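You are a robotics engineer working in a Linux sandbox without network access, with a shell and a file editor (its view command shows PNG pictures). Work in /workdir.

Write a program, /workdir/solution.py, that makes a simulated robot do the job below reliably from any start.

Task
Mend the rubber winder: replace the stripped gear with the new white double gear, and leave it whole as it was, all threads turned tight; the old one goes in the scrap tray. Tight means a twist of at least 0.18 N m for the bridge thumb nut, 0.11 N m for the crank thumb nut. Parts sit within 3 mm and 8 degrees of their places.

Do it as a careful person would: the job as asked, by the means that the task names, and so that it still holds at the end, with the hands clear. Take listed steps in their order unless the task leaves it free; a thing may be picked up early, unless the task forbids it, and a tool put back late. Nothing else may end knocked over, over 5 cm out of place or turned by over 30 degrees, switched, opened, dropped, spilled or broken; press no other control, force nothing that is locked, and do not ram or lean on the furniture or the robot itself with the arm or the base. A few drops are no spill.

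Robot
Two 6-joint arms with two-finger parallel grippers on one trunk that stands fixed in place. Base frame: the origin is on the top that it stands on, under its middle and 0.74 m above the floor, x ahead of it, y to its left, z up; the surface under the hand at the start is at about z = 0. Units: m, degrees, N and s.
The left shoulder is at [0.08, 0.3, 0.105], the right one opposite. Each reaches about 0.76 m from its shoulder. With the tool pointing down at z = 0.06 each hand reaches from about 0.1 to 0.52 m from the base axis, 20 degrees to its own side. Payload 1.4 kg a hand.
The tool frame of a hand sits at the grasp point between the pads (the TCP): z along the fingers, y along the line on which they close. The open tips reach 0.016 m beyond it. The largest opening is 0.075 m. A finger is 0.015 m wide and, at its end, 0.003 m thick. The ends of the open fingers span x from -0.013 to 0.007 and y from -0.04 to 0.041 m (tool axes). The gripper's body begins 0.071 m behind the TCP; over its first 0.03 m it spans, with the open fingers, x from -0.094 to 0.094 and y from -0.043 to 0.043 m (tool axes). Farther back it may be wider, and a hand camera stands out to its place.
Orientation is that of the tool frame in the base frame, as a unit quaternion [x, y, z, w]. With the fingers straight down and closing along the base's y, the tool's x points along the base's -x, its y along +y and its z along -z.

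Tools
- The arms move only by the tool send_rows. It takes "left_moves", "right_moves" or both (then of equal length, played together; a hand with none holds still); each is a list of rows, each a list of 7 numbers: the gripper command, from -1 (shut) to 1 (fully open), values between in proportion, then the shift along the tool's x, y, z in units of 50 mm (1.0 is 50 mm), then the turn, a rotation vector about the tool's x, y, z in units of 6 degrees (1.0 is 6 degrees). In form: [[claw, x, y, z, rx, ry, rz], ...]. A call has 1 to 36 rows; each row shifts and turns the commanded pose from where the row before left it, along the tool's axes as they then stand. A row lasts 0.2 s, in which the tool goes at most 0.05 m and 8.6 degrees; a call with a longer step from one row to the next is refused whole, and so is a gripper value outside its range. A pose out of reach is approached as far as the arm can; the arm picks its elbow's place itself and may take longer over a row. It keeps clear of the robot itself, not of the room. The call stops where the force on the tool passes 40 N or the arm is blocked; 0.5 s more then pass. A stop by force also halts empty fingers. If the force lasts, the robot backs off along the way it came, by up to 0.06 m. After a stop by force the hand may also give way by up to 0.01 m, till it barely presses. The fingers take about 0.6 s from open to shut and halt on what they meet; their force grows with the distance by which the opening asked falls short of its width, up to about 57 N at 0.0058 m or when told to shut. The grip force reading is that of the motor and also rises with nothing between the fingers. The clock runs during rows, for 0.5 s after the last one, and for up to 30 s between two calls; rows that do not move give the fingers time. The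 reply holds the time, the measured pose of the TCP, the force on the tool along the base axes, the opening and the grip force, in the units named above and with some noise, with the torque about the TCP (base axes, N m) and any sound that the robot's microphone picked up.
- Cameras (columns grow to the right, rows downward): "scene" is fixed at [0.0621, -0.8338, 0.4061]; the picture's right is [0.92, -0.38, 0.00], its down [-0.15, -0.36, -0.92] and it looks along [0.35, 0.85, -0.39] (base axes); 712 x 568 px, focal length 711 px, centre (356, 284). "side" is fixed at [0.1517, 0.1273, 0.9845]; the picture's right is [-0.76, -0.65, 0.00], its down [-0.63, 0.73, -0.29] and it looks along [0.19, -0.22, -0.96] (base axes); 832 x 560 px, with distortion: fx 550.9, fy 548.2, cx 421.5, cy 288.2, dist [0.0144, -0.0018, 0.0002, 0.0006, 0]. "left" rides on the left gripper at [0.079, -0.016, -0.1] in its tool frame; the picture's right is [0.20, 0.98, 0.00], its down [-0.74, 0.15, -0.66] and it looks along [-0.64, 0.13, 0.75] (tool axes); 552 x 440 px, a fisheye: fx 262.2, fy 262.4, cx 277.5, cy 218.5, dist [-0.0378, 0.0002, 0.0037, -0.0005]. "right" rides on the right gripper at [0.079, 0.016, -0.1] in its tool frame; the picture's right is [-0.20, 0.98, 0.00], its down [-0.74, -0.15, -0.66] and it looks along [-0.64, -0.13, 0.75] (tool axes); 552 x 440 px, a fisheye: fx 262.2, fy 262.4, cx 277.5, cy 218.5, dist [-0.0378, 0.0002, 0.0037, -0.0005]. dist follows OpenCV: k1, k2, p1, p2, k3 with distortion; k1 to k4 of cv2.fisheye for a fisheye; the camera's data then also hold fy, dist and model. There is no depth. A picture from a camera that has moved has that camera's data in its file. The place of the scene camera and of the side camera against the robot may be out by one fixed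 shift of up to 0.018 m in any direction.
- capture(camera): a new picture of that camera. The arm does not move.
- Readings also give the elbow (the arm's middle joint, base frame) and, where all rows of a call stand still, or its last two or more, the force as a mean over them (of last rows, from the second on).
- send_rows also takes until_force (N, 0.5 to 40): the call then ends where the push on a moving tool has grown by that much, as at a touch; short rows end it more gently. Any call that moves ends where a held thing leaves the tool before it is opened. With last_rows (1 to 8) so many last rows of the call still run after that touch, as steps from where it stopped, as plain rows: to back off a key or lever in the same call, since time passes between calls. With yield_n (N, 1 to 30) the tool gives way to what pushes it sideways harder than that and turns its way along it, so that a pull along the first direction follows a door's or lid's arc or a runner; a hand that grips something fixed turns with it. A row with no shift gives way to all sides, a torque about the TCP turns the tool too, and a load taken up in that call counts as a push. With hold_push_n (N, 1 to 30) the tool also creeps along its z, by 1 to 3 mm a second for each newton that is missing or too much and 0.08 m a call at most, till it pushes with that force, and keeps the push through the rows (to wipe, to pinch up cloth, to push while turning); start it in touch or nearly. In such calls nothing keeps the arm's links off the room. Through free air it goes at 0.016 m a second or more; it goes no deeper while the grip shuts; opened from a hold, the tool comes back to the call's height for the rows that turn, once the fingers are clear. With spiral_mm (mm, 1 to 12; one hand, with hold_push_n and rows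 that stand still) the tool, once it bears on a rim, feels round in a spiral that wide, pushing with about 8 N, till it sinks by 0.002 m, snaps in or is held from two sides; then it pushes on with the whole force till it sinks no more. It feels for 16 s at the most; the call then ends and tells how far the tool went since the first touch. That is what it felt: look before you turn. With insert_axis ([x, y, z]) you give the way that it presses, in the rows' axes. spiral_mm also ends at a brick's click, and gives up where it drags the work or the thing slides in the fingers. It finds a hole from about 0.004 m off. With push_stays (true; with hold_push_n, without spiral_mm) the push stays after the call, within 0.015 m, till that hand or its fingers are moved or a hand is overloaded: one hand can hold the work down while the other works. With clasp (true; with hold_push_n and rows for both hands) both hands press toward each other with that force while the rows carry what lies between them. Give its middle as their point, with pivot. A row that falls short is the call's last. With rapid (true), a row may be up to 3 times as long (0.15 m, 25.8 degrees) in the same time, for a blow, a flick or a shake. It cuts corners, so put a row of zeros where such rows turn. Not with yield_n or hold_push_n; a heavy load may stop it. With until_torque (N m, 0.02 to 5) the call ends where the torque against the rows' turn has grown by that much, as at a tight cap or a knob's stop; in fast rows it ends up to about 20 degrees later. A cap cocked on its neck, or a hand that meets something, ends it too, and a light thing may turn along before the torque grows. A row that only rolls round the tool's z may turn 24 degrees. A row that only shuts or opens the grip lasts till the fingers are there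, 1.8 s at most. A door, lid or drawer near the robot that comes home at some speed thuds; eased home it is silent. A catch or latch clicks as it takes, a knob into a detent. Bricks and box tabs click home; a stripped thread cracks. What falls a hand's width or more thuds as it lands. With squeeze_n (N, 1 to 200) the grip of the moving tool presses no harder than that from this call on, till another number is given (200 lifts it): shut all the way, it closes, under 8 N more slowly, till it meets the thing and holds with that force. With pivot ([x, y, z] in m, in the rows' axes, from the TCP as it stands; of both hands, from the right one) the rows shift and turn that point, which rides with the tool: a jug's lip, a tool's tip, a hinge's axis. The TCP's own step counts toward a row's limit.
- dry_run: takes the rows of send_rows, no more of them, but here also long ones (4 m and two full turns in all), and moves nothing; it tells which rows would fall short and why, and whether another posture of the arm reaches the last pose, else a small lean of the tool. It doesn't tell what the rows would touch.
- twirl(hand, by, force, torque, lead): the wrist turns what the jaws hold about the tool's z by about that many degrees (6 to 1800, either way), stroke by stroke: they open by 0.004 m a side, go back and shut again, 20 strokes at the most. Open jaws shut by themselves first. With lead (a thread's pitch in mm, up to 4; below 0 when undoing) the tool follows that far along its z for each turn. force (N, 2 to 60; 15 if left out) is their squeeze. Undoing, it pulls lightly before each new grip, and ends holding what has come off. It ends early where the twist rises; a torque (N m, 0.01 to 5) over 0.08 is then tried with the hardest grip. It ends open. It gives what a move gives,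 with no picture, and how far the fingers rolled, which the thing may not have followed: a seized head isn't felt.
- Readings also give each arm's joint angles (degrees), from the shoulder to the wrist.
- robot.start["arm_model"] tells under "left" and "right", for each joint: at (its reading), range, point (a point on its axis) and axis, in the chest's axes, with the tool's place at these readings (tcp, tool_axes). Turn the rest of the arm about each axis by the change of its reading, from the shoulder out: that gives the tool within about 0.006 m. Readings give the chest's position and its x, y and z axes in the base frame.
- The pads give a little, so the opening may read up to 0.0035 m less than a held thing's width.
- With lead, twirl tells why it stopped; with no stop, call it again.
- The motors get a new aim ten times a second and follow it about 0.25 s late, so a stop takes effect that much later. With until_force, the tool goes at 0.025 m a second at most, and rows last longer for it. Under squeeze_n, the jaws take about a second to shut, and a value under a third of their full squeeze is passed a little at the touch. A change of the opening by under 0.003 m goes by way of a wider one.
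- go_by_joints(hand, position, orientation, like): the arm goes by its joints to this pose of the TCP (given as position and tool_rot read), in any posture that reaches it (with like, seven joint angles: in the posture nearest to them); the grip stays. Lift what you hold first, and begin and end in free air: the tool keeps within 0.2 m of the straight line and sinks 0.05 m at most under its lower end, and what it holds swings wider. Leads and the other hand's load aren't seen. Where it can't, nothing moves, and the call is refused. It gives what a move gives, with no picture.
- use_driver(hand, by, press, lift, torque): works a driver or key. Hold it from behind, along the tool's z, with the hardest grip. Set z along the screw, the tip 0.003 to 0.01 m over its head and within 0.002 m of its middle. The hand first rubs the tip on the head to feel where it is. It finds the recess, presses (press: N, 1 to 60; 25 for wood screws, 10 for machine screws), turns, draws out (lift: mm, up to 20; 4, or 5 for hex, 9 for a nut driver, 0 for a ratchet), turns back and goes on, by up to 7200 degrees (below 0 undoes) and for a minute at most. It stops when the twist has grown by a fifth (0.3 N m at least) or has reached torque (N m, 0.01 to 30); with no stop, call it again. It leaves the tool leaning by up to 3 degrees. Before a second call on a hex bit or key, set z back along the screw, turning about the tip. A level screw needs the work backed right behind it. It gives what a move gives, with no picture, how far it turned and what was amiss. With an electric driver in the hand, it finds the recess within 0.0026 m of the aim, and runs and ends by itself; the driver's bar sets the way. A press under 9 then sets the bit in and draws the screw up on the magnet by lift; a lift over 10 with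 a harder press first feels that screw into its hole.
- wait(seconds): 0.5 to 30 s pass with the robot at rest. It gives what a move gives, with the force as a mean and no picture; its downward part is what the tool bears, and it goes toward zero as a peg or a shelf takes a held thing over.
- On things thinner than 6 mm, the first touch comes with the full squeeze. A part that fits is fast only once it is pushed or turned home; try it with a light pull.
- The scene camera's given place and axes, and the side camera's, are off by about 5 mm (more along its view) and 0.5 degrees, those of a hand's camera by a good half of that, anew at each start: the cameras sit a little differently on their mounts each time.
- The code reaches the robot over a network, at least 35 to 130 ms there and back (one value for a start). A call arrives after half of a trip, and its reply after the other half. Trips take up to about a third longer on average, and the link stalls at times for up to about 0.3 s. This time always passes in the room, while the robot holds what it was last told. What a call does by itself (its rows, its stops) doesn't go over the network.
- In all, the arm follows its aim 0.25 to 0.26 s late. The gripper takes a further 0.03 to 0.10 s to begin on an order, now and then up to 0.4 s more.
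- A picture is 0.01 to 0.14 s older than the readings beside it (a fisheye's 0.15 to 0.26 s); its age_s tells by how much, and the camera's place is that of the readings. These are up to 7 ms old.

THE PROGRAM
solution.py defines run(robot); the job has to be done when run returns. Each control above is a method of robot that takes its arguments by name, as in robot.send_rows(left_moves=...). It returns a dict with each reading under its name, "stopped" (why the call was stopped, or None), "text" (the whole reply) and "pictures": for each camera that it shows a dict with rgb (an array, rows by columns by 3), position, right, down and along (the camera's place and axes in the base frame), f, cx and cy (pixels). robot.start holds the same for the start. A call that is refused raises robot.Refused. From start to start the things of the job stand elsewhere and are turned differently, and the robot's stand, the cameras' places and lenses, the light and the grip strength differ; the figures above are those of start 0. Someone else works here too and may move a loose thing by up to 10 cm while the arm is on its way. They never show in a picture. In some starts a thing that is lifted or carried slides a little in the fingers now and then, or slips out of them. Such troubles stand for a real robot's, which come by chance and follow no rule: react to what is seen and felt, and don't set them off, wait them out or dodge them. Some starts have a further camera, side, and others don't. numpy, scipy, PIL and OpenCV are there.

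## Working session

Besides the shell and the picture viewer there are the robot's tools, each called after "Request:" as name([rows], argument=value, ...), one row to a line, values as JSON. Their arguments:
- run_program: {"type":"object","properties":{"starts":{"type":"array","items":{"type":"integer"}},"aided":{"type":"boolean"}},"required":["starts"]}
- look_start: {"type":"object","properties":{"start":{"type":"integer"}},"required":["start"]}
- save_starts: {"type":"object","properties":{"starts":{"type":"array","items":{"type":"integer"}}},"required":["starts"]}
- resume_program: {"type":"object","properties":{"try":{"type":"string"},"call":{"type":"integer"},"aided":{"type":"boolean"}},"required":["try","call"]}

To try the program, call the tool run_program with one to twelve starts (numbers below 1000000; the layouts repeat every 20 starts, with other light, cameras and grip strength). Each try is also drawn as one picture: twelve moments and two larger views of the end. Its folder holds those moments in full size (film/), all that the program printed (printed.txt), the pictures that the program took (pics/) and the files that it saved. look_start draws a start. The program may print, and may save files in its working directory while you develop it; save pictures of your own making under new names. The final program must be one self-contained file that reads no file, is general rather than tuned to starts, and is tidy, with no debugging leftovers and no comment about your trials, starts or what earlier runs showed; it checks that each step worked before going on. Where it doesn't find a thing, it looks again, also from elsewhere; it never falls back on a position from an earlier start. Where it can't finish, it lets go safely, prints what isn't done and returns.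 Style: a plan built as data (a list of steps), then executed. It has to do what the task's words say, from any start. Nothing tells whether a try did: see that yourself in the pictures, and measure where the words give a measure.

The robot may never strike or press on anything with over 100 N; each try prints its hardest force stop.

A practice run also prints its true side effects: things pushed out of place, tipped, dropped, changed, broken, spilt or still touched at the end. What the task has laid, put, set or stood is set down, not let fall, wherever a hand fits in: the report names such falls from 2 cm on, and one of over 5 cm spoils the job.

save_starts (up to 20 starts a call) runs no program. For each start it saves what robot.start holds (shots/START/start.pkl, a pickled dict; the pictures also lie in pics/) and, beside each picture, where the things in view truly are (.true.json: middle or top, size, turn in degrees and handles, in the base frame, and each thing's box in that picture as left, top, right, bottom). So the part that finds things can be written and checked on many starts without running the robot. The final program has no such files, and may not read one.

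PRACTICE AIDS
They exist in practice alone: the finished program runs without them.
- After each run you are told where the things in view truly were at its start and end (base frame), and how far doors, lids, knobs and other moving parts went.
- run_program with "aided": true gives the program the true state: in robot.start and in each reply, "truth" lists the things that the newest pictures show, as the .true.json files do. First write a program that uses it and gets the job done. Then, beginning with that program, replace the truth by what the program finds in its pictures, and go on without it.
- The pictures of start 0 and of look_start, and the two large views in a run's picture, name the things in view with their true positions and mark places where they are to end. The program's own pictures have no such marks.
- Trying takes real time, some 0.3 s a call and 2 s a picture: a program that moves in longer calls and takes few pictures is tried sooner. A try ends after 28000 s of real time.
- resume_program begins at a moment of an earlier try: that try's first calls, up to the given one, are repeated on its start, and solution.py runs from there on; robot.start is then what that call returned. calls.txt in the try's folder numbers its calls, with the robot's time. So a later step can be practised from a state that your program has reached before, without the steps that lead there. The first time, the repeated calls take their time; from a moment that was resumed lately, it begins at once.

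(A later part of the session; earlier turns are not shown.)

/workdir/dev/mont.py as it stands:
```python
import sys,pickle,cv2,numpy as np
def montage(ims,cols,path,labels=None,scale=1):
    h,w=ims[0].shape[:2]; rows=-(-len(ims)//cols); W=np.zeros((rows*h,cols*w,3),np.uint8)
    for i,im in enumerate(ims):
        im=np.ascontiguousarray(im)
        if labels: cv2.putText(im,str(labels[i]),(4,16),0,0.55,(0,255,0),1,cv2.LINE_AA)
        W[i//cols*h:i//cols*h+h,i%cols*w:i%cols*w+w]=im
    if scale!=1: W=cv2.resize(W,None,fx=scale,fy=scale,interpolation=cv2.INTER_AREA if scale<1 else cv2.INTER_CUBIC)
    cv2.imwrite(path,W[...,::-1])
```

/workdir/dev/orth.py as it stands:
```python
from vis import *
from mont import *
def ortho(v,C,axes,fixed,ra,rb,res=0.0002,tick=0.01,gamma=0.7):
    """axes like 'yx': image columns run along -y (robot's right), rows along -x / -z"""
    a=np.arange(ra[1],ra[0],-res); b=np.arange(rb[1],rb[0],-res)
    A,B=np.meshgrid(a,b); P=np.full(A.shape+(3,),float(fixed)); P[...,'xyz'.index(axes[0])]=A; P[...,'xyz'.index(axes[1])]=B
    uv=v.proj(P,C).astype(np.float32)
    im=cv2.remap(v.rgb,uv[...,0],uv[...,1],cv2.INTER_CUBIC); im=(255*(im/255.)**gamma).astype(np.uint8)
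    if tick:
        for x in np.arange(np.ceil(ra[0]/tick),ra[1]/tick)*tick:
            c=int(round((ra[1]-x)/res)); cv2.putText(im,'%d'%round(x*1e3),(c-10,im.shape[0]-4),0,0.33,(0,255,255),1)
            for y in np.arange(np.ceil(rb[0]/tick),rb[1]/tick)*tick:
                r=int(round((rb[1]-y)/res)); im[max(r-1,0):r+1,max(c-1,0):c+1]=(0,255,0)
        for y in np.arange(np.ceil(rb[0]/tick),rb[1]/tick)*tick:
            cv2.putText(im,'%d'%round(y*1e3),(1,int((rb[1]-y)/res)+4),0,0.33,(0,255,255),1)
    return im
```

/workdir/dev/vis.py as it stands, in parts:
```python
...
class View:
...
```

View /workdir/pics/m1.png

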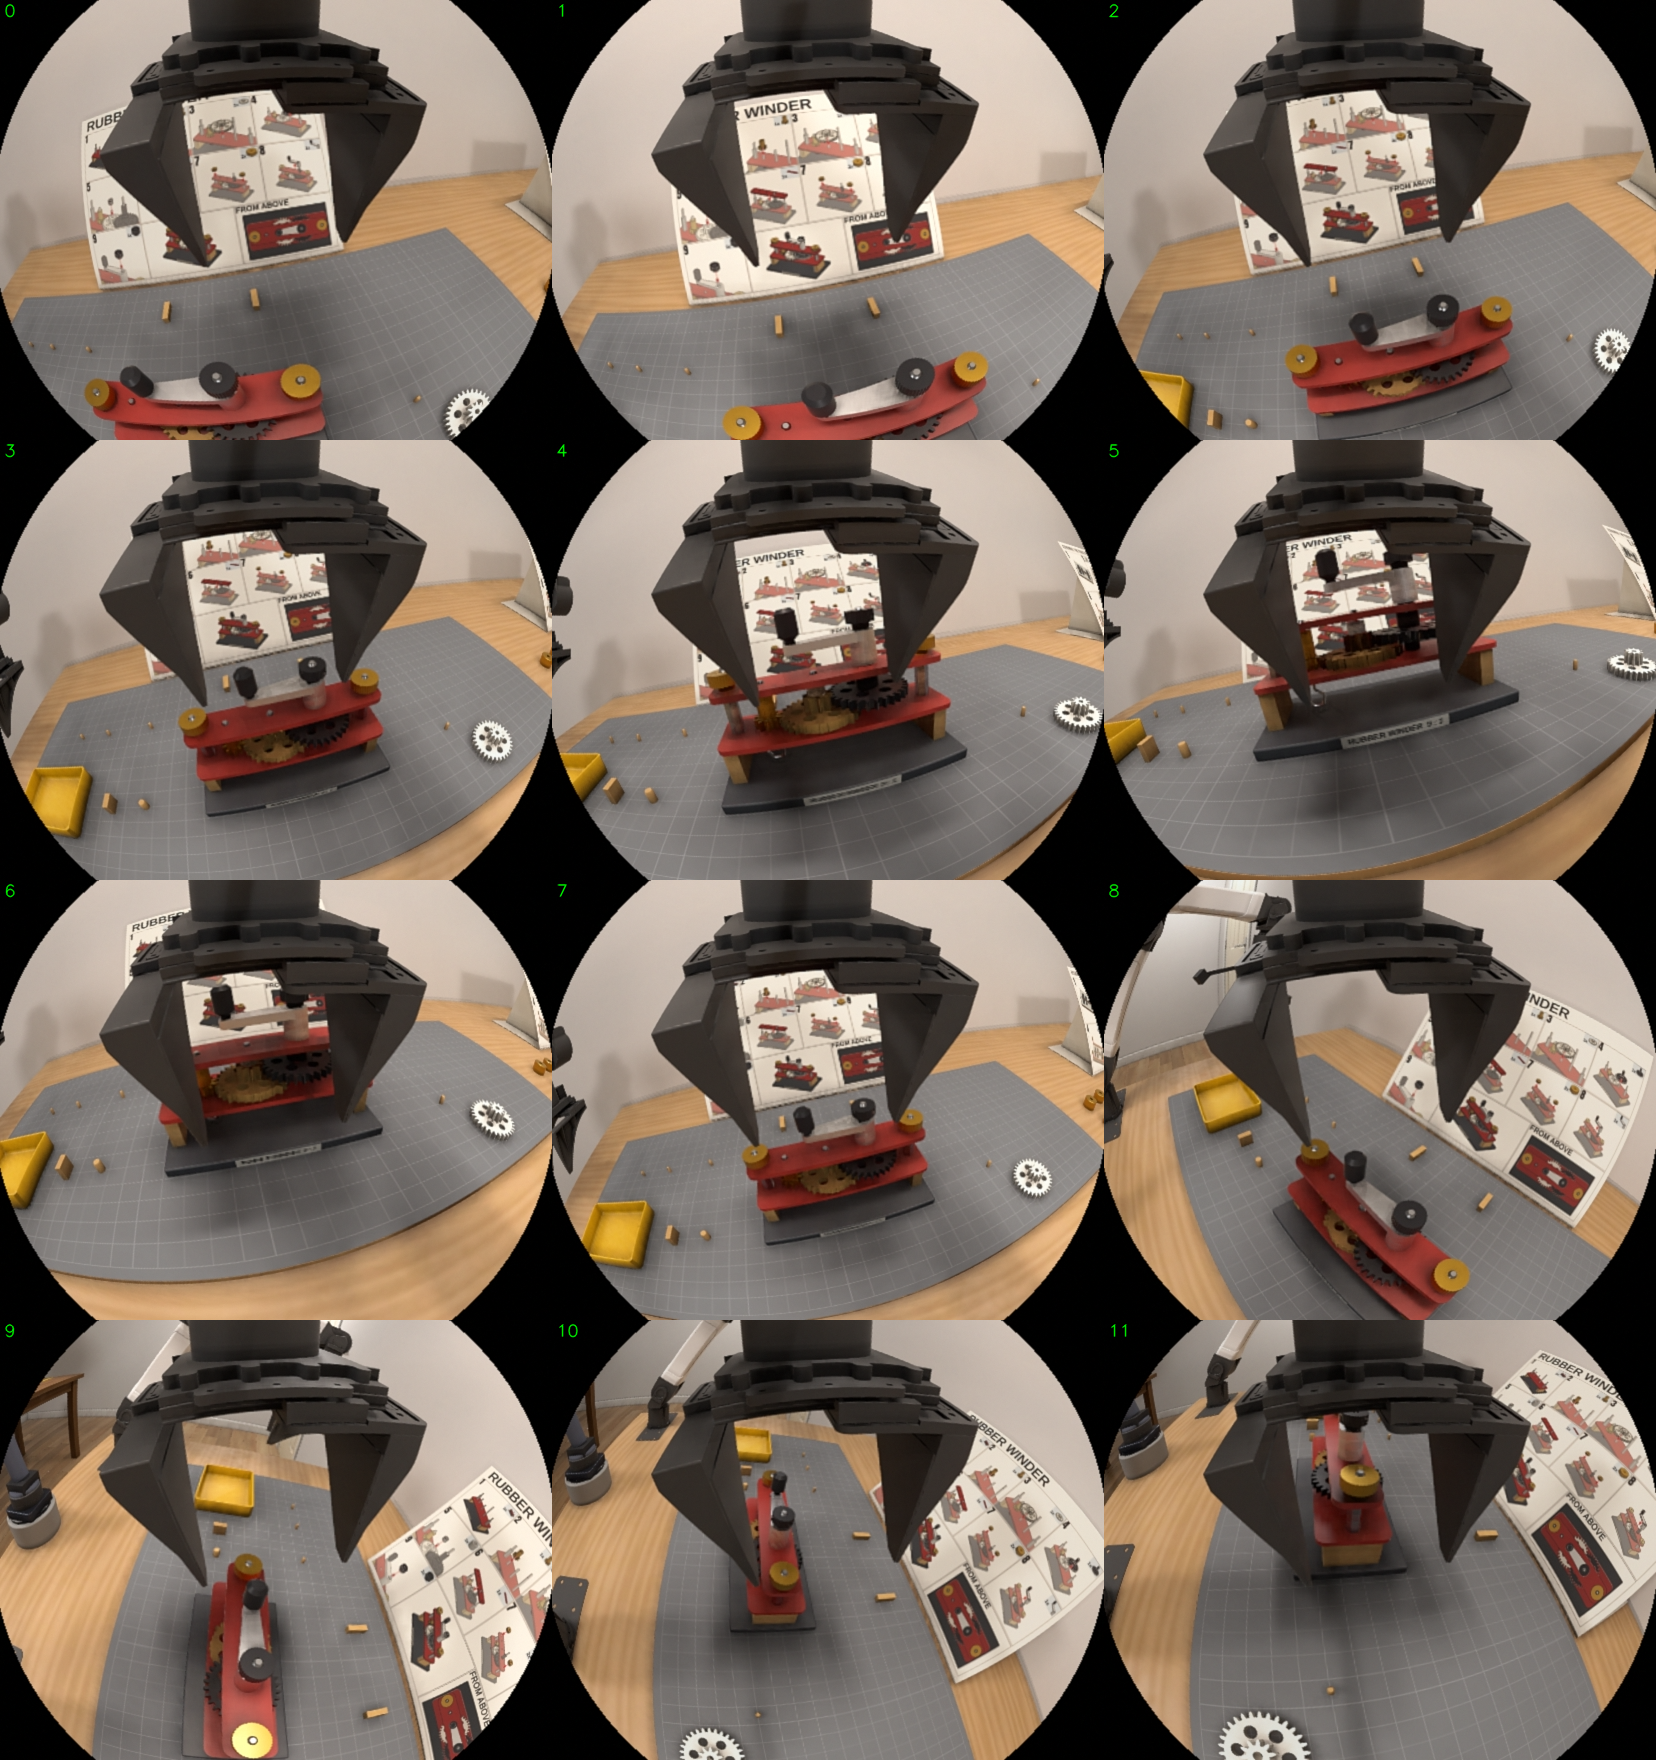

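View /workdir/pics/m2.png

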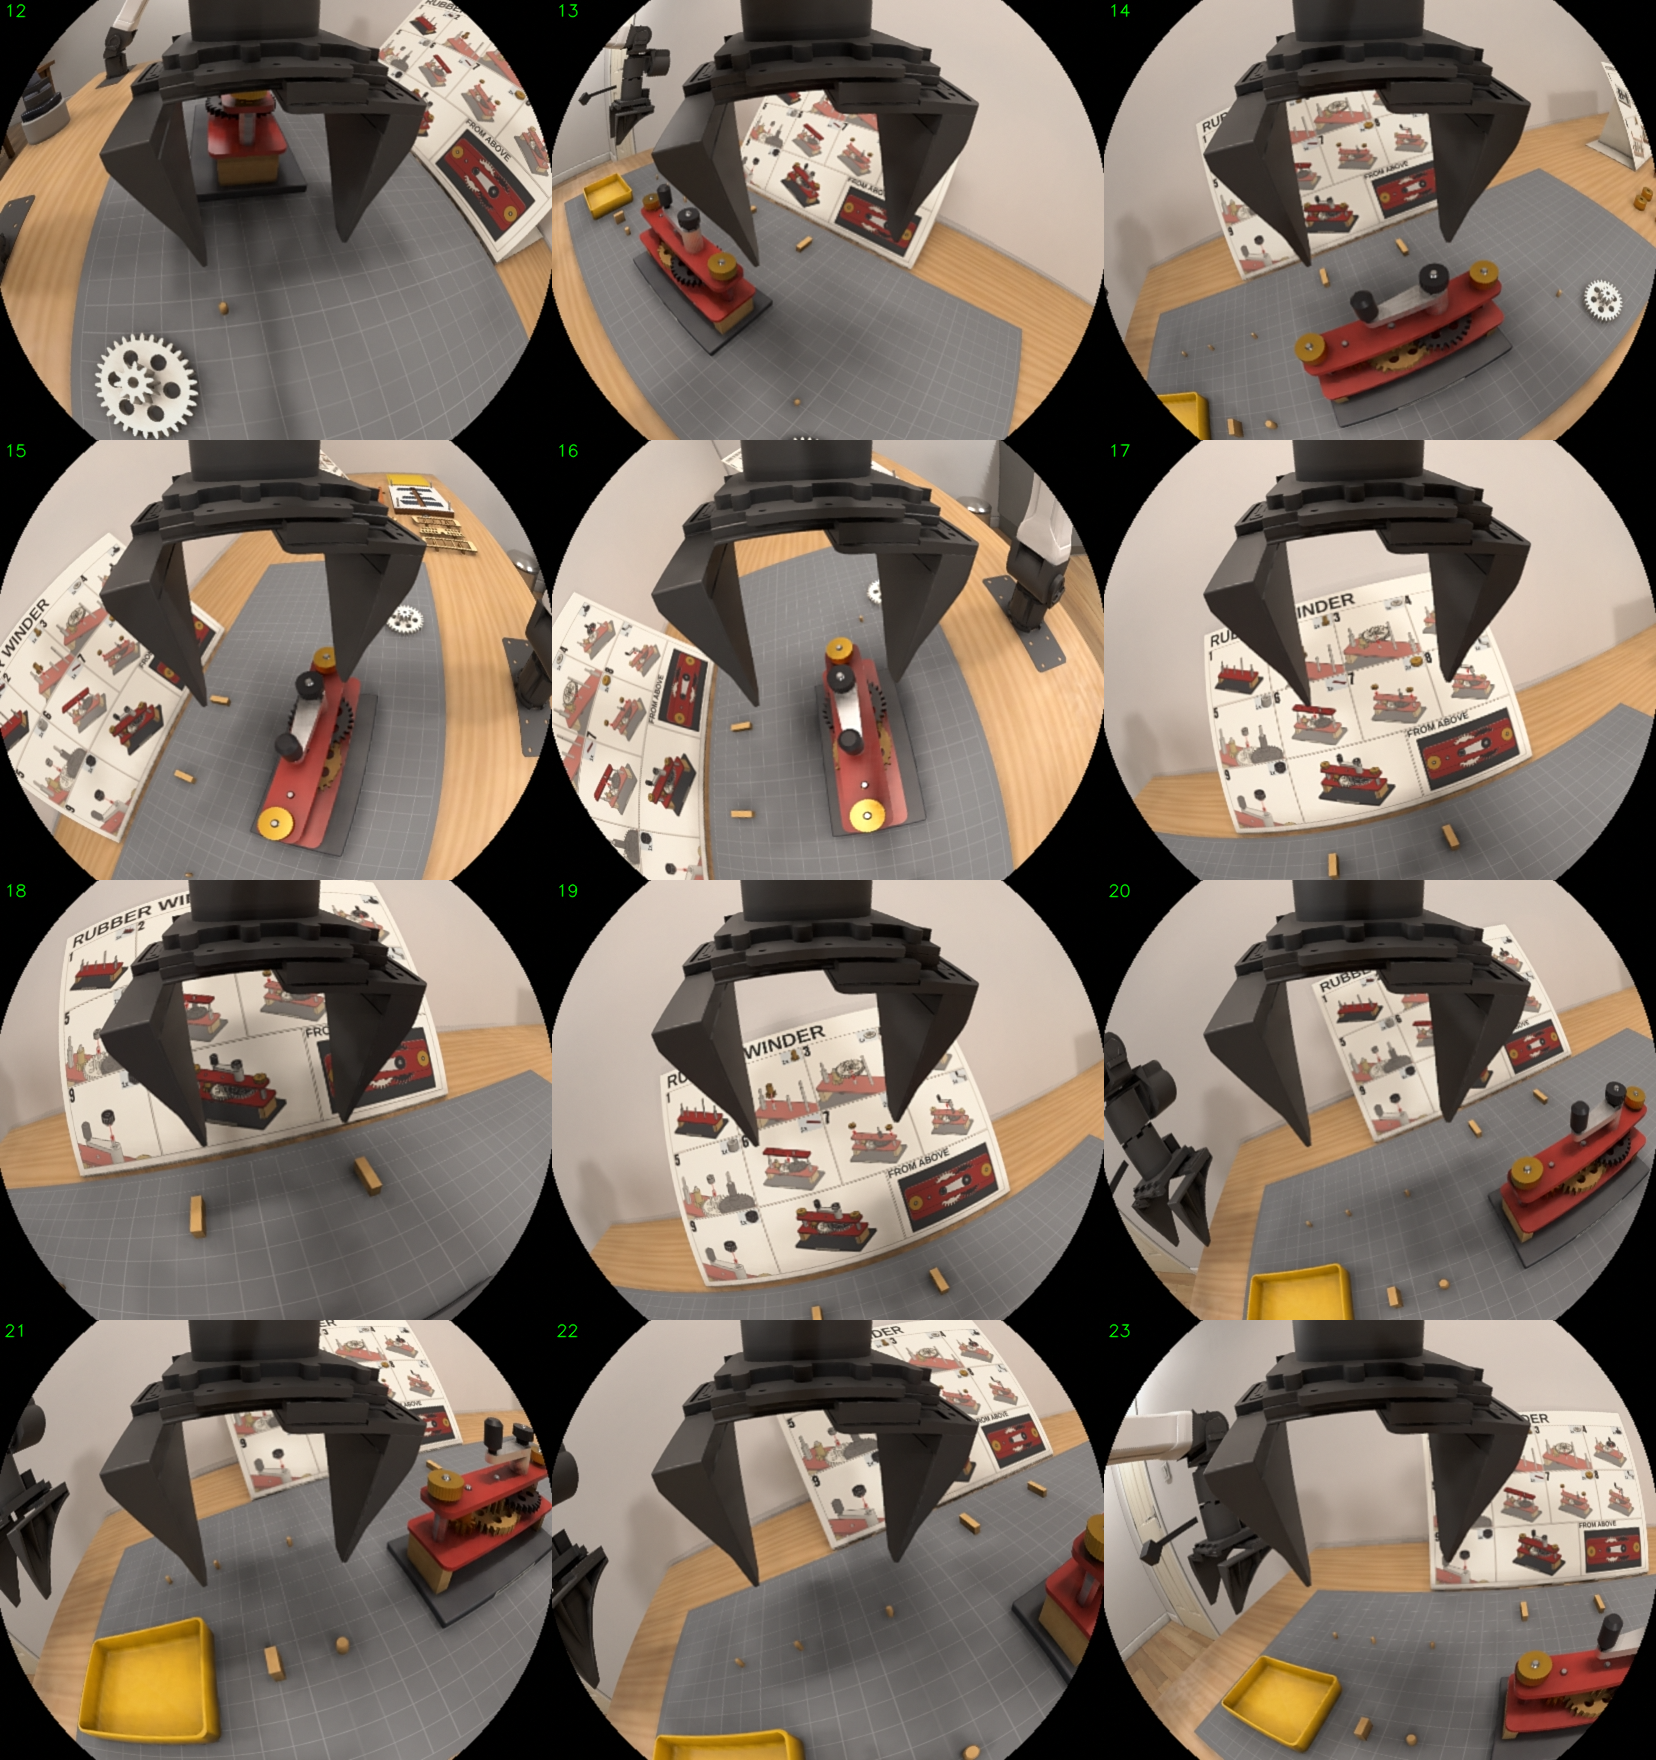

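```bash
cd /workdir/dev; cat > m2.py <<'E'
import pickle
from orth import *
S=pickle.load(open('S3.pkl','rb'))
V=[View(s['pic']) for s in S]
ims=[]
# crank rest, top-down at z=9 and side planes
for i in (21,4,6):
    ims.append(ortho(V[i],S[i]['C'],'yx',0.009,(0.14,0.25),(-0.06,0.02),0.0002))
for i in (21,4,5):
    ims.append(ortho(V[i],S[i]['C'],'yz',-0.03,(0.14,0.25),(-0.02,0.06),0.0002))
for i in (26,27,5):
    ims.append(ortho(V[i],S[i]['C'],'yz',-0.02,(-0.245,-0.135),(-0.02,0.06),0.0002))
ims=[im[:400,:550] for im in ims]
montage(ims,3,'/workdir/pics/m1.png')
im=cv2.imread('/workdir/start0/pics/000_scene.png')
print(im.shape)
E
python3 m2.py; ls /workdir/pics | head -50; python3 - <<'E'
import pickle
s=pickle.load(open('/workdir/shots/0/start.pkl','rb'))
print({k:(v if k not in('pictures','text') else '..') for k,v in s.items()})
E
```

```text
(568, 712, 3)
c1.png
c2.png
m1.png
m2.png
m_left.png
m_right.png
m_scene.png
m_side.png
{'stopped': None, 'text': '..', 't': 0.0, 'left_position': [0.3976, 0.2949, 0.1042], 'left_tool_rot': [-0.002, 1.0, -0.005, -0.005], 'left_wrist_force': [-0.1, -0.2, 0.3], 'left_wrist_torque': [-0.01, -0.01, 0.01], 'left_opening': 0.0751, 'left_grip_force': 0.1, 'left_joint angles': [0.5, 25.1, 0.0, 78.6, 76.9, 89.4, 0.7], 'left_elbow': [0.1941, 0.3006, 0.3438], 'right_position': [0.3975, -0.2954, 0.1239], 'right_tool_rot': [0.002, 1.0, 0.004, -0.008], 'right_wrist_force': [0.5, 0.0, 0.7], 'right_wrist_torque': [0.04, 0.01, -0.01], 'right_opening': 0.0749, 'right_grip_force': 0.0, 'right_joint angles': [0.5, 25.6, 0.0, 73.5, 81.8, 89.5, 0.7], 'right_elbow': [0.1947, -0.2996, 0.3432], 'chest position': [0.0001, -0.0001, 0.1051], 'chest axes': [[1.0, 0.0, 0.0], [0.0, 1.0, 0.0], [0.0, 0.0, 1.0]], 'pictures': '..', 'arm_model': {'left': {'at':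 [0.47, 25.12, 0.0, 78.65, 76.87, 89.38, 0.72], 'range': [[-148.0, 173.0], [-88.0, 118.0], [0.0, 0.0], [2.0, 175.0], [-88.0, 88.0], [2.0, 178.0], [-118.0, 118.0]], 'point': [[0.06, 0.3, -0.0409], [0.08, 0.2998, 0.0], [0.08, 0.2998, 0.0], [0.1921, 0.2989, 0.2391], [0.4443, 0.2968, 0.239], [0.483, 0.2965, 0.1646], [0.4431, 0.2965, 0.1297]], 'axis': [[0.0, 0.0, -1.0], [0.0082, 1.0, 0.0], [0.0, 0.0, 0.0], [0.0082, 1.0, 0.0], [0.0082, 1.0, 0.0], [0.9999, -0.0082, -0.0112], [0.0113, 0.0108, 0.9999]], 'slides': [False, False, False, False, False, False, False], 'tcp': [0.3976, 0.2949, -0.0007], 'tool_axes': [[-0.9999, -0.0043, 0.0113], [-0.0044, 0.9999, -0.0107], [-0.0113, -0.0108, -0.9999]]}, 'right': {'at': [0.49, 25.62, 0.0, 73.51, 81.81, 89.51, 0.67], 'range': [[-148.0, 173.0], [-88.0, 118.0], [0.0, 0.0], [2.0, 175.0], [-88.0, 88.0], [2.0, 178.0], [-118.0, 118.0]], 'point': [[0.06, -0.3, -0.0409], [0.08, -0.2998, 0.0], [0.08, -0.2998, 0.0], [0.1941, -0.2988, 0.2381], [0.4456, -0.2967, 0.2585], [0.4838, -0.2964, 0.1838], [0.4438, -0.2964, 0.1492]], 'axis': [[0.0, 0.0, 1.0], [-0.0085, 1.0, 0.0], [0.0, 0.0, 0.0], [-0.0085, 1.0, 0.0], [-0.0085, 1.0, 0.0], [-0.9998, -0.0085, 0.0164], [-0.0165, 0.0085, -0.9998]], 'slides': [False, False, False, False, False, False, False], 'tcp': [0.3976, -0.2952, 0.0189], 'tool_axes': [[-0.9999, 0.0032, 0.0165], [0.0034, 1.0, 0.0084], [-0.0165, 0.0085, -0.9998]]}}}
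```

View /workdir/pics/m1.png

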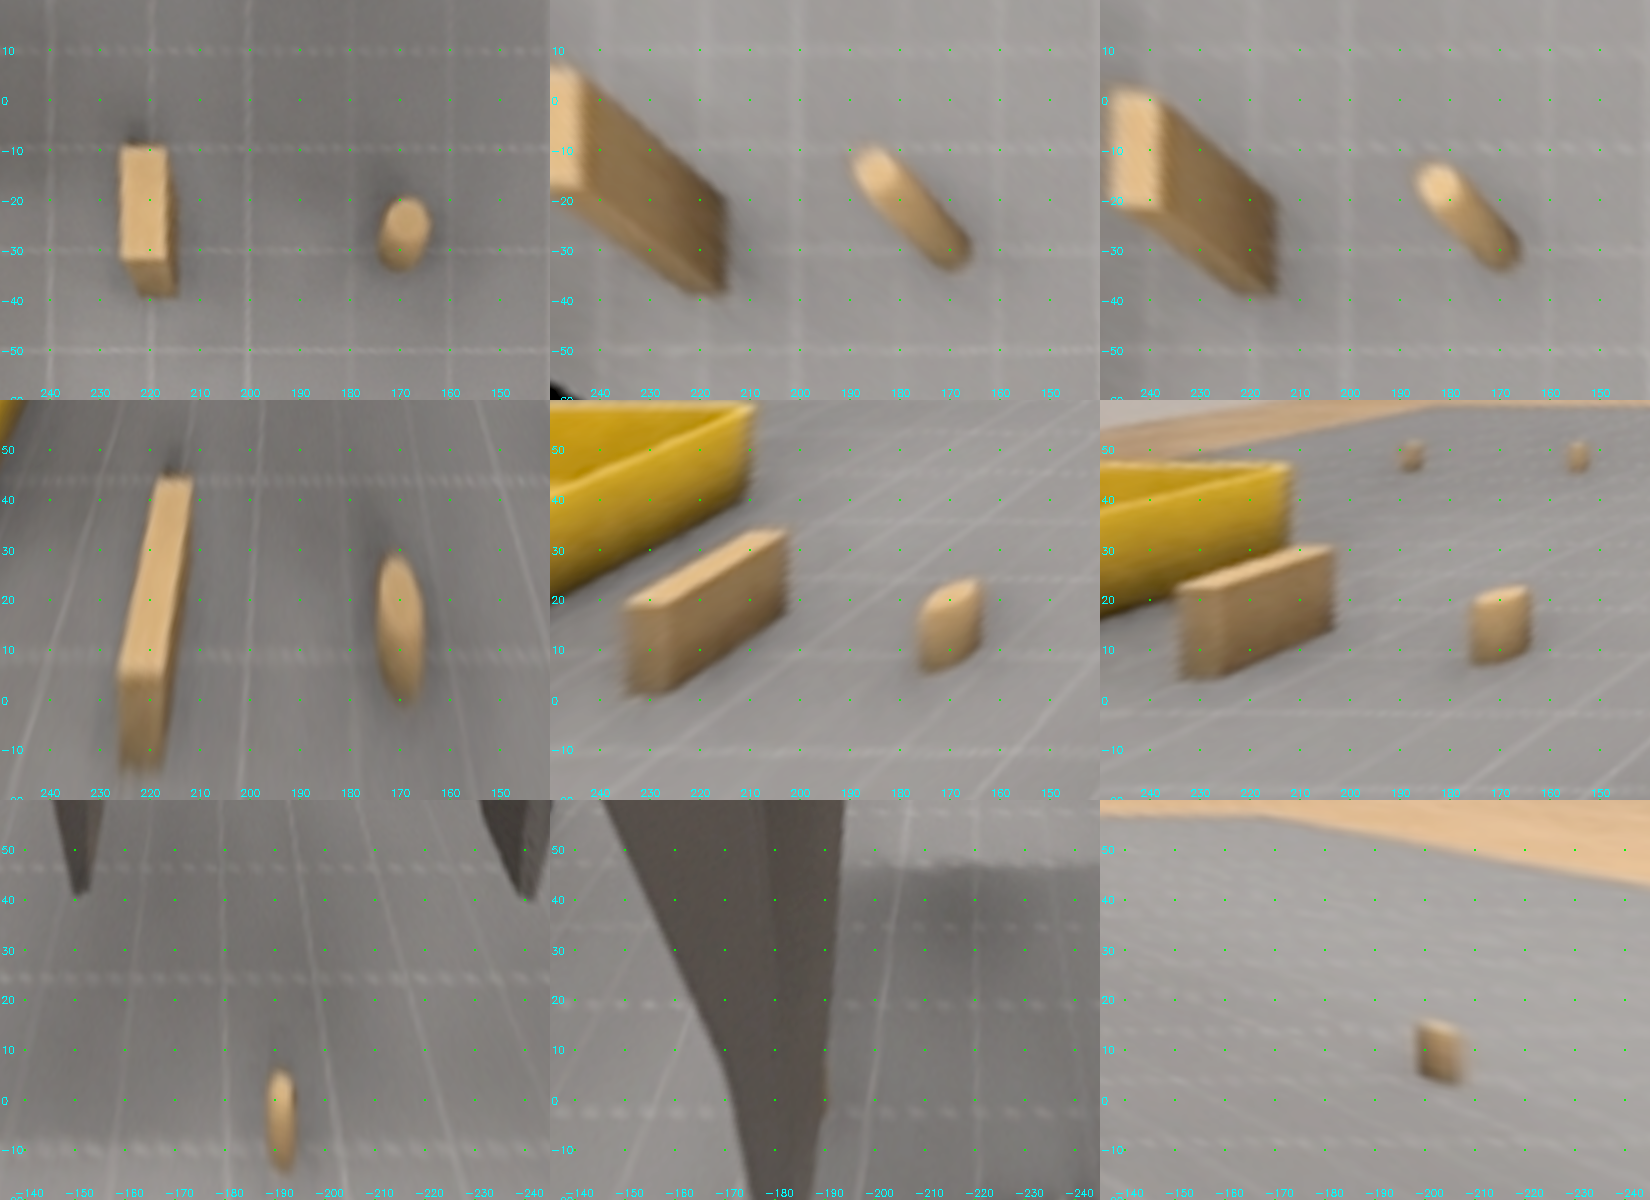

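```bash
mkdir -p /workdir/src; cd /workdir/src; cat > a_base.py <<'E'
import cv2
import numpy as np
from scipy import ndimage
from scipy.spatial.transform import Rotation

# Lengths are in millimetres. Places are given in the winder's frame: its origin lies on the table
# under the middle of the winder, z points up and y runs along the winder toward the scrap tray.
MAT_Z = 9.0
GRID_STEP = 20.0
GRID_ORIGIN = np.array([10.0, 0.0])
UP = np.array([0.0, 0.0, 1.0])


class Trouble(Exception):
    """A step did not work, and trying again did not help."""


# ---------------------------------------------------------------- poses

def turn(vector):
    return Rotation.from_rotvec(vector).as_matrix()


def turn_vector(matrix):
    return Rotation.from_matrix(matrix).as_rotvec()


def frame(rotation, place):
    pose = np.eye(4)
    pose[:3, :3], pose[:3, 3] = rotation, place
    return pose


def inverse(pose):
    return frame(pose[:3, :3].T, -pose[:3, :3].T @ pose[:3, 3])


def apply(pose, points):
    return np.asarray(points, float) @ pose[:3, :3].T + pose[:3, 3]


def at(x, y, z, yaw=0.0):
    """An upright pose."""
    return frame(turn(UP * np.radians(yaw)), [x, y, z])


def raised(pose, height):
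    return at(0, 0, height) @ pose


def nudge(step):
    """The pose for a shift and a rotation vector."""
    return frame(turn(step[3:]), step[:3])


def tool_at(x, y, z, yaw=0.0, lean=0.0):
    """A tool pose: the fingers point down and lean away from the camera by `lean`."""
    return at(x, y, z, yaw) @ frame(turn([0, np.radians(180 - lean), 0]), [0, 0, 0])


def yaw_of(pose):
    return np.degrees(np.arctan2(-pose[0, 1], pose[1, 1]))


def tilt_of(pose):
    return np.degrees(np.arccos(min(1.0, abs(pose[2, 2]))))


def wrap(angle, period=360.0):
    return (angle + period / 2) % period - period / 2


def gap(a, b):
    """The shift and the rotation vector that lead from pose a to pose b."""
    return np.r_[b[:3, 3] - a[:3, 3], turn_vector(b[:3, :3] @ a[:3, :3].T)]


def moved(pose, step):
    return frame(turn(step[3:]) @ pose[:3, :3], pose[:3, 3] + step[:3])


class Chain:
    """The kinematics of one arm, in the robot's base frame."""
    JOINTS = [0, 1, 3, 4, 5, 6]

    def __init__(self, start, side):
        model = start["arm_model"][side]
        chest = np.array(start["chest position"]) * 1e3
        self.home = np.radians(model["at"])[self.JOINTS]
        self.low, self.high = np.radians(model["range"])[self.JOINTS].T
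        self.points = np.array(model["point"])[self.JOINTS] * 1e3 + chest
        axes = np.array(model["axis"])[self.JOINTS]
        self.axes = axes / np.linalg.norm(axes, axis=1, keepdims=True)
        self.cross = np.array([np.cross(np.eye(3), axis) for axis in self.axes])
        self.tool = frame(Rotation.from_matrix(np.array(model["tool_axes"]).T).as_matrix(),
                          np.array(model["tcp"]) * 1e3 + chest)

    def forward(self, joints):
        """The tool's pose, and how it changes with each joint."""
        rotation, place, axes, points = np.eye(3), np.zeros(3), [], []
        for axis, cross, point, angle in zip(self.axes, self.cross, self.points, joints - self.home):
            axes.append(rotation @ axis)
            points.append(rotation @ point + place)
            rotation = rotation @ (np.eye(3) + np.sin(angle) * cross + (1 - np.cos(angle)) * cross @ cross)
            place = points[-1] - rotation @ point
        pose = frame(rotation, place) @ self.tool
        return pose, np.vstack([np.cross(axes, pose[:3, 3] - points).T, np.transpose(axes)])

    def solve(self, goal, joints):
        """The joint angles for a tool pose, nearest to the given ones; limits are not heeded."""
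        scale = np.array([1, 1, 1, 200, 200, 200.0])
        for _ in range(80):
            pose, slope = self.forward(joints)
            miss, slope = gap(pose, goal) * scale, slope * scale[:, None]
            if np.abs(miss).max() < 0.01:
                return joints
            step = np.linalg.solve(slope.T @ slope + np.eye(6), slope.T @ miss)
            joints = joints + step * min(1.0, 0.3 / np.abs(step).max())
        raise Trouble("a place is out of reach")


E
cat > b_view.py <<'E'
# ---------------------------------------------------------------- pictures

class View:
    """One picture of a hand camera. `pose` is the camera's pose in the winder's frame."""

    def __init__(self, picture):
        self.rgb = picture["rgb"].astype(np.float32)
        self.focal = np.array([picture["f"], picture.get("fy", picture["f"])])
        self.centre = np.array([picture["cx"], picture["cy"]]) - 0.5
        self.bend = np.r_[np.array(picture["dist"])[::-1], 1.0]
        axes = np.array([picture["right"], picture["down"], picture["along"]]).T
        self.reported = frame(Rotation.from_matrix(axes).as_matrix(), np.array(picture["position"]) * 1e3)
        self.pose = self.reported
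        tone = np.sqrt(self.rgb / 255 + 0.02)
        self.slopes = [ndimage.gaussian_filter(tone, (0.9, 0.9, 0), order=order) for order in ((0, 1, 0), (1, 0, 0))]

    def project(self, points, pose=None):
        pose = self.pose if pose is None else pose
        local = (np.asarray(points, float) - pose[:3, 3]) @ pose[:3, :3]
        radius = np.hypot(local[..., 0], local[..., 1]) + 1e-9
        angle = np.arctan2(radius, local[..., 2])
        bent = angle * np.polyval(self.bend, angle ** 2)
        return local[..., :2] * (bent / radius)[..., None] * self.focal + self.centre

    def rays(self, pixels):
        """Directions in the camera's axes."""
        plane = (pixels - self.centre) / self.focal
        bent = np.linalg.norm(plane, axis=-1, keepdims=True) + 1e-9
        angle = bent
        for _ in range(6):
            angle = bent / np.polyval(self.bend, angle ** 2)
        return np.concatenate([plane * np.sin(angle) / bent, np.cos(angle)], -1)

    def inside(self, pixels):
        rows, columns = self.rgb.shape[:2]
        in_frame = (pixels > 3).all(-1) & (pixels < [columns - 4, rows - 4]).all(-1)
        return in_frame & (np.linalg.norm(pixels - self.centre, axis=-1) < 0.49 * columns)

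    @staticmethod
    def sample(image, pixels):
        flat = pixels.reshape(-1, pixels.shape[-2], 2).astype(np.float32)
        return cv2.remap(image, flat, None, cv2.INTER_LINEAR).reshape(pixels.shape[:-1] + image.shape[2:])

    def colours(self, pixels):
        return self.sample(self.rgb, pixels)

    def normals(self, points, tangents, pose=None):
        """The pixels of edge points, and the directions across the edges there."""
        pixels = self.project(points, pose)
        along = self.project(points + 0.1 * tangents, pose) - pixels
        along /= np.linalg.norm(along, axis=-1, keepdims=True) + 1e-12
        return pixels, np.stack([along[..., 1], -along[..., 0]], -1)

    def edge_strength(self, pixels, normals, sign=0):
        """How much the picture changes across the normals; with a sign, only to lighter or to darker."""
        dx, dy = (self.sample(slope, pixels) for slope in self.slopes)
        nx, ny = normals[..., :1].astype(np.float32), normals[..., 1:].astype(np.float32)
        across, along = dx * nx + dy * ny, np.linalg.norm(dx * ny - dy * nx, axis=-1)
        across = sign * across.sum(-1) / np.sqrt(3) if sign else np.linalg.norm(across, axis=-1)
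        return np.maximum(across - 0.7 * along, 0)

    def nearest_edges(self, pixels, normals, reach, sign=0):
        """For each pixel, the way along its normal to the likeliest edge, and a weight from 0 to 1."""
        steps = np.arange(-reach - 0.5, reach + 0.51, 0.5)
        line = self.edge_strength(pixels[:, None] + steps[:, None] * normals[:, None], normals[:, None], sign)
        before, here, after = line[:, :-2], line[:, 1:-1], line[:, 2:]
        ways = steps[1:-1] + 0.25 * (before - after) / np.minimum(before - 2 * here + after, -1e-9)
        weights = np.where((here >= before) & (here > after), here / (here + 0.02), 0)
        pick = np.arange(len(pixels)), (weights * np.exp(-0.5 * (steps[1:-1] / reach) ** 2)).argmax(1)
        return np.where(weights[pick] > 0, ways[pick], 0), weights[pick]

    def mat_lines(self):
        """Pixels on thin light lines over grey ground, with the lines' directions and weights."""
        tone = np.log(self.rgb.mean(2) + 10)
        dx, dy, dxx, dxy, dyy = (ndimage.gaussian_filter(tone, 1.0, order=order)
                                 for order in ((0, 1), (1, 0), (0, 2), (1, 1), (2, 0)))
        spread = np.hypot((dxx - dyy) / 2, dxy)
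        across, along = (dxx + dyy) / 2 - spread, (dxx + dyy) / 2 + spread
        angle = 0.5 * np.arctan2(2 * dxy, dxx - dyy) + np.pi / 2
        normal = np.stack([np.cos(angle), np.sin(angle)], -1)
        offset = normal * (-(dx * normal[..., 0] + dy * normal[..., 1]) / np.minimum(across, -1e-6))[..., None]
        soft, soft_tone = cv2.GaussianBlur(self.rgb, (0, 0), 1.5), ndimage.gaussian_filter(tone, 1.5)
        grey = ndimage.maximum_filter(np.ptp(soft, axis=2) / (soft.max(2) + 5), 5) < 0.3
        even = ndimage.maximum_filter(soft_tone, 7) - ndimage.minimum_filter(soft_tone, 7) < 0.22
        line = (np.abs(offset) < 0.55).all(-1) & (across < -0.005) & (np.abs(along) < -0.5 * across)
        found = ndimage.binary_erosion(np.ones_like(line), iterations=3) & line & grey & even & (soft.max(2) > 35)
        pixels = np.argwhere(found)[:, ::-1] + offset[found]
        return pixels, normal[found][:, ::-1] * [-1, 1], np.minimum(-across[found] / 0.03, 1)

    def fit_to_mat(self, guess, anchor):
        """The camera's pose from the mat's grid, or None. The grid repeats, so the square is chosen
        in which `anchor`, a point in the camera's axes, comes nearest to where `guess` has it."""
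        pixels, tangents, weights = self.mat_lines()
        rotation, place = guess[:3, :3], guess[:3, 3].copy()
        rays = self.rays(pixels)
        planes = np.cross(rays, self.rays(pixels + tangents))
        planes /= np.linalg.norm(planes, axis=1, keepdims=True)
        weights = weights * (rays @ rotation[2] < -0.35)
        if np.count_nonzero(weights) < 200:
            return None
        for slack in np.radians([8, 8, 5, 4, 3, 3, 2, 2, 2]):
            turned = planes @ rotation.T
            runs = (np.abs(turned[:, 1]) < np.abs(turned[:, 0])).astype(int)
            miss = turned[np.arange(len(runs)), runs]
            slope = np.cross(turned, np.eye(3)[runs])
            rotation = turn(-solve_weighted(slope, miss, weights / (1 + (miss / slack) ** 2) ** 2)) @ rotation
        keep = (weights > 0) & (np.abs(miss) < np.radians(12)) & (rays @ rotation[2] < -0.35)
        rays, weights, runs = rays[keep], weights[keep], runs[keep]
        fits = [self.settle_on_grid(rays, weights, runs, start, place) for start in (rotation, guess[:3, :3])]
        pose, share, count = max(fits, key=lambda fit: fit[1])
        if share < 0.55 or count < 40:
            return None
        off = apply(pose, anchor) - apply(guess, anchor)
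        pose[:2, 3] -= np.round(off[:2] / GRID_STEP) * GRID_STEP
        return pose

    def settle_on_grid(self, rays, weights, runs, rotation, place):
        """Puts rays onto the grid's lines, which run along the axes `runs`. Gives the camera's pose,
        the share of the rays that fit, and their number in the poorer of the two directions."""
        each, cuts = np.arange(len(rays)), 1 - runs
        sight = rays @ rotation.T
        heights = np.maximum(place[2] - MAT_Z + np.arange(-30, 30.1, 0.5), 40)
        waves = np.exp(2j * np.pi / GRID_STEP * np.outer(heights, sight[each, cuts] / -sight[:, 2]))
        sums = waves @ (np.eye(2)[cuts] * (weights * sight[:, 2] ** 4)[:, None])
        best = np.abs(sums).sum(1).argmax()
        place = np.r_[GRID_ORIGIN - np.angle(sums[best]) / (2 * np.pi) * GRID_STEP, heights[best] + MAT_Z]
        run_axis, cut_axis = np.eye(3)[runs], np.eye(3)[cuts]
        for slack in (4, 3, 2, 1.5, 1, 0.8, 0.6, 0.5, 0.5, 0.5):
            sight = rays @ rotation.T
            hits = place + sight * ((MAT_Z - place[2]) / sight[:, 2:])
            on_line = hits - cut_axis * wrap(hits[each, cuts] - GRID_ORIGIN[cuts], GRID_STEP)[:, None]
            plane = np.cross(run_axis, on_line - place)
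            distance = np.linalg.norm(plane, axis=1)
            scale = self.focal[0] / distance
            miss = (plane * sight).sum(1) * scale
            slope = np.hstack([np.cross(run_axis, sight), np.cross(sight, plane)]) * scale[:, None]
            near = weights * (distance < 320)
            trust = near * np.minimum(1, (200 / distance) ** 2) / (1 + (miss / slack) ** 2) ** 2
            step = -solve_weighted(slope, miss, trust)
            place, rotation = place + step[:3], turn(step[3:]) @ rotation
        fitting = near * (np.abs(miss) < 0.7)
        count = min(np.count_nonzero(fitting[runs == axis]) for axis in (0, 1))
        return frame(rotation, place), fitting.sum() / (near.sum() + 1e-9), count


def solve_weighted(slope, miss, weights):
    weighted = slope.T * weights
    return np.linalg.solve(weighted @ slope + 1e-6 * np.eye(slope.shape[1]), weighted @ miss)


def trace(corners, step=0.7):
    """Points along a chain of straight lines, and the lines' directions there."""
    points, tangents = [], []
    for a, b in zip(corners[:-1], corners[1:]):
        length = np.linalg.norm(b - a)
        count = max(1, round(length / step))
        points.append(a + np.outer((np.arange(count) + 0.5) / count, b - a))
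        tangents.append(np.tile((b - a) / length, (count, 1)))
    return np.vstack(points), np.vstack(tangents)


# The outline of a finger as its camera sees it, in tool axes, with y counted from the finger's pad.
FINGER_OUTLINE = np.array([[6.0, 14.2, -27.9], [5.9, 7.6, -11.9], [6.0, 2.6, 15.3], [5.7, 0, 15.0],
                           [-5.1, 0, 14.4], [-19.1, 0.2, -0.4], [-31.6, 1.0, -15.5]])
TIP = 15.3


def fit_mount(view, mount, opening):
    """Corrects where the camera sits on the tool, from the open fingers' outlines against the mat."""
    finger = FINGER_OUTLINE + [0, opening / 2, 0]
    points, tangents = (np.vstack(both) for both in zip(trace(finger), trace(finger[::-1] * [1, -1, 1])))
    steps = np.arange(-7, 7.1, 0.7)
    shifts = np.stack(np.meshgrid(steps, steps, steps[2:-2:2]), -1).reshape(-1, 3) @ mount[:3, :3].T
    normals = view.normals(points, tangents, mount)[1]
    strength = view.edge_strength(view.project(points[::2] - shifts[:, None], mount), normals[::2], -1)
    mount = at(*shifts[(strength / (strength + 0.02)).mean(1).argmax()]) @ mount
    for reach in (2.5, 2, 1.5, 1.5, 1.5):
        pixels, normals = view.normals(points, tangents, mount)
        miss, weights = view.nearest_edges(pixels, normals, reach, -1)
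        slope = np.stack([((view.project(points - 0.1 * axis, mount) - pixels) * normals).sum(1) / 0.1
                          for axis in np.eye(3)], 1)
        weights = weights / (1 + (miss / (0.4 * reach)) ** 2)
        mount = at(*solve_weighted(slope, miss, weights)) @ mount
    return mount, weights.mean()


E
cat > /workdir/dev/tg.py <<'E'
import pickle,time,sys
exec(open('/workdir/src/a_base.py').read()+open('/workdir/src/b_view.py').read())
np.set_printoptions(precision=2,suppress=True,linewidth=200)
S=pickle.load(open('/workdir/dev/S3.pkl','rb'))
rng=np.random.default_rng(0)
for s in S[::2]:
    t=time.time(); v=View(s['pic']); C=s['C'].copy(); C[:3,3]*=1e3
    g=C@at(0,0,130)@nudge(np.r_[rng.normal(size=3)*3,rng.normal(size=3)*0.04])@at(0,0,-130)
    p=v.fit_to_mat(g,[0,0,130]); print(s['tag'],None if p is None else gap(C,p)*[1,1,1,57,57,57],round(time.time()-t,2))
for st in (0,3,6):
    S,X=pickle.load(open(f'/workdir/dev/S6_{st}.pkl','rb')); X=X.copy(); X[:3,3]*=1e3
    for s in S[0:9:2]:
        m,w=fit_mount(View(s['pic']),X,s['open']*1e3); print(st,(m-X)[:3,3],round(w,2))
E
python3 /workdir/dev/tg.py
```

```text
0 [-0. -0. -0. -0. -0. -0.] 0.63
2 [-0.01 -0.   -0.    0.   -0.    0.  ] 0.27
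4 [ 0.01  0.03  0.   -0.01  0.   -0.01] 0.2
6 [-0.01  0.   -0.   -0.   -0.   -0.  ] 0.27
8 [ 0.03  0.01  0.01 -0.    0.01  0.  ] 0.23
10 [ 0.01 -0.   -0.    0.    0.    0.  ] 0.26
12 [-0.  0. -0. -0. -0.  0.] 0.27
14 [-0.01 -0.   -0.01 -0.   -0.    0.  ] 0.28
16 [-0.19  0.17  0.03 -0.03 -0.04  0.  ] 0.26
18 [-0.  0. -0. -0. -0.  0.] 0.27
20 [-0.05  0.   -0.04 -0.   -0.01 -0.  ] 0.28
22 [ 0.  0.  0. -0.  0. -0.] 0.27
24 [ 0.   -0.01  0.    0.    0.    0.  ] 0.28
26 [-0. -0. -0.  0. -0. -0.] 0.29
28 [ 0. -0.  0.  0.  0.  0.] 0.23
0 [ 2.76  0.7  -0.22] 0.81
0 [ 2.81  0.71 -0.27] 0.79
0 [ 2.76  0.7  -0.2 ] 0.81
0 [ 2.77  0.69 -0.26] 0.79
0 [ 2.75  0.7  -0.2 ] 0.81
3 [-2.95 -1.2  -3.29] 0.8
3 [-2.91 -1.2  -3.34] 0.79
3 [-2.96 -1.19 -3.3 ] 0.8
3 [-2.96 -1.21 -3.23] 0.78
3 [-2.95 -1.19 -3.35] 0.81
6 [-0.73 -2.14  0.24] 0.8
6 [-0.69 -2.13  0.18] 0.8
6 [-0.72 -2.13  0.18] 0.8
6 [-0.72 -2.13  0.2 ] 0.76
6 [-0.72 -2.13  0.17] 0.8
```

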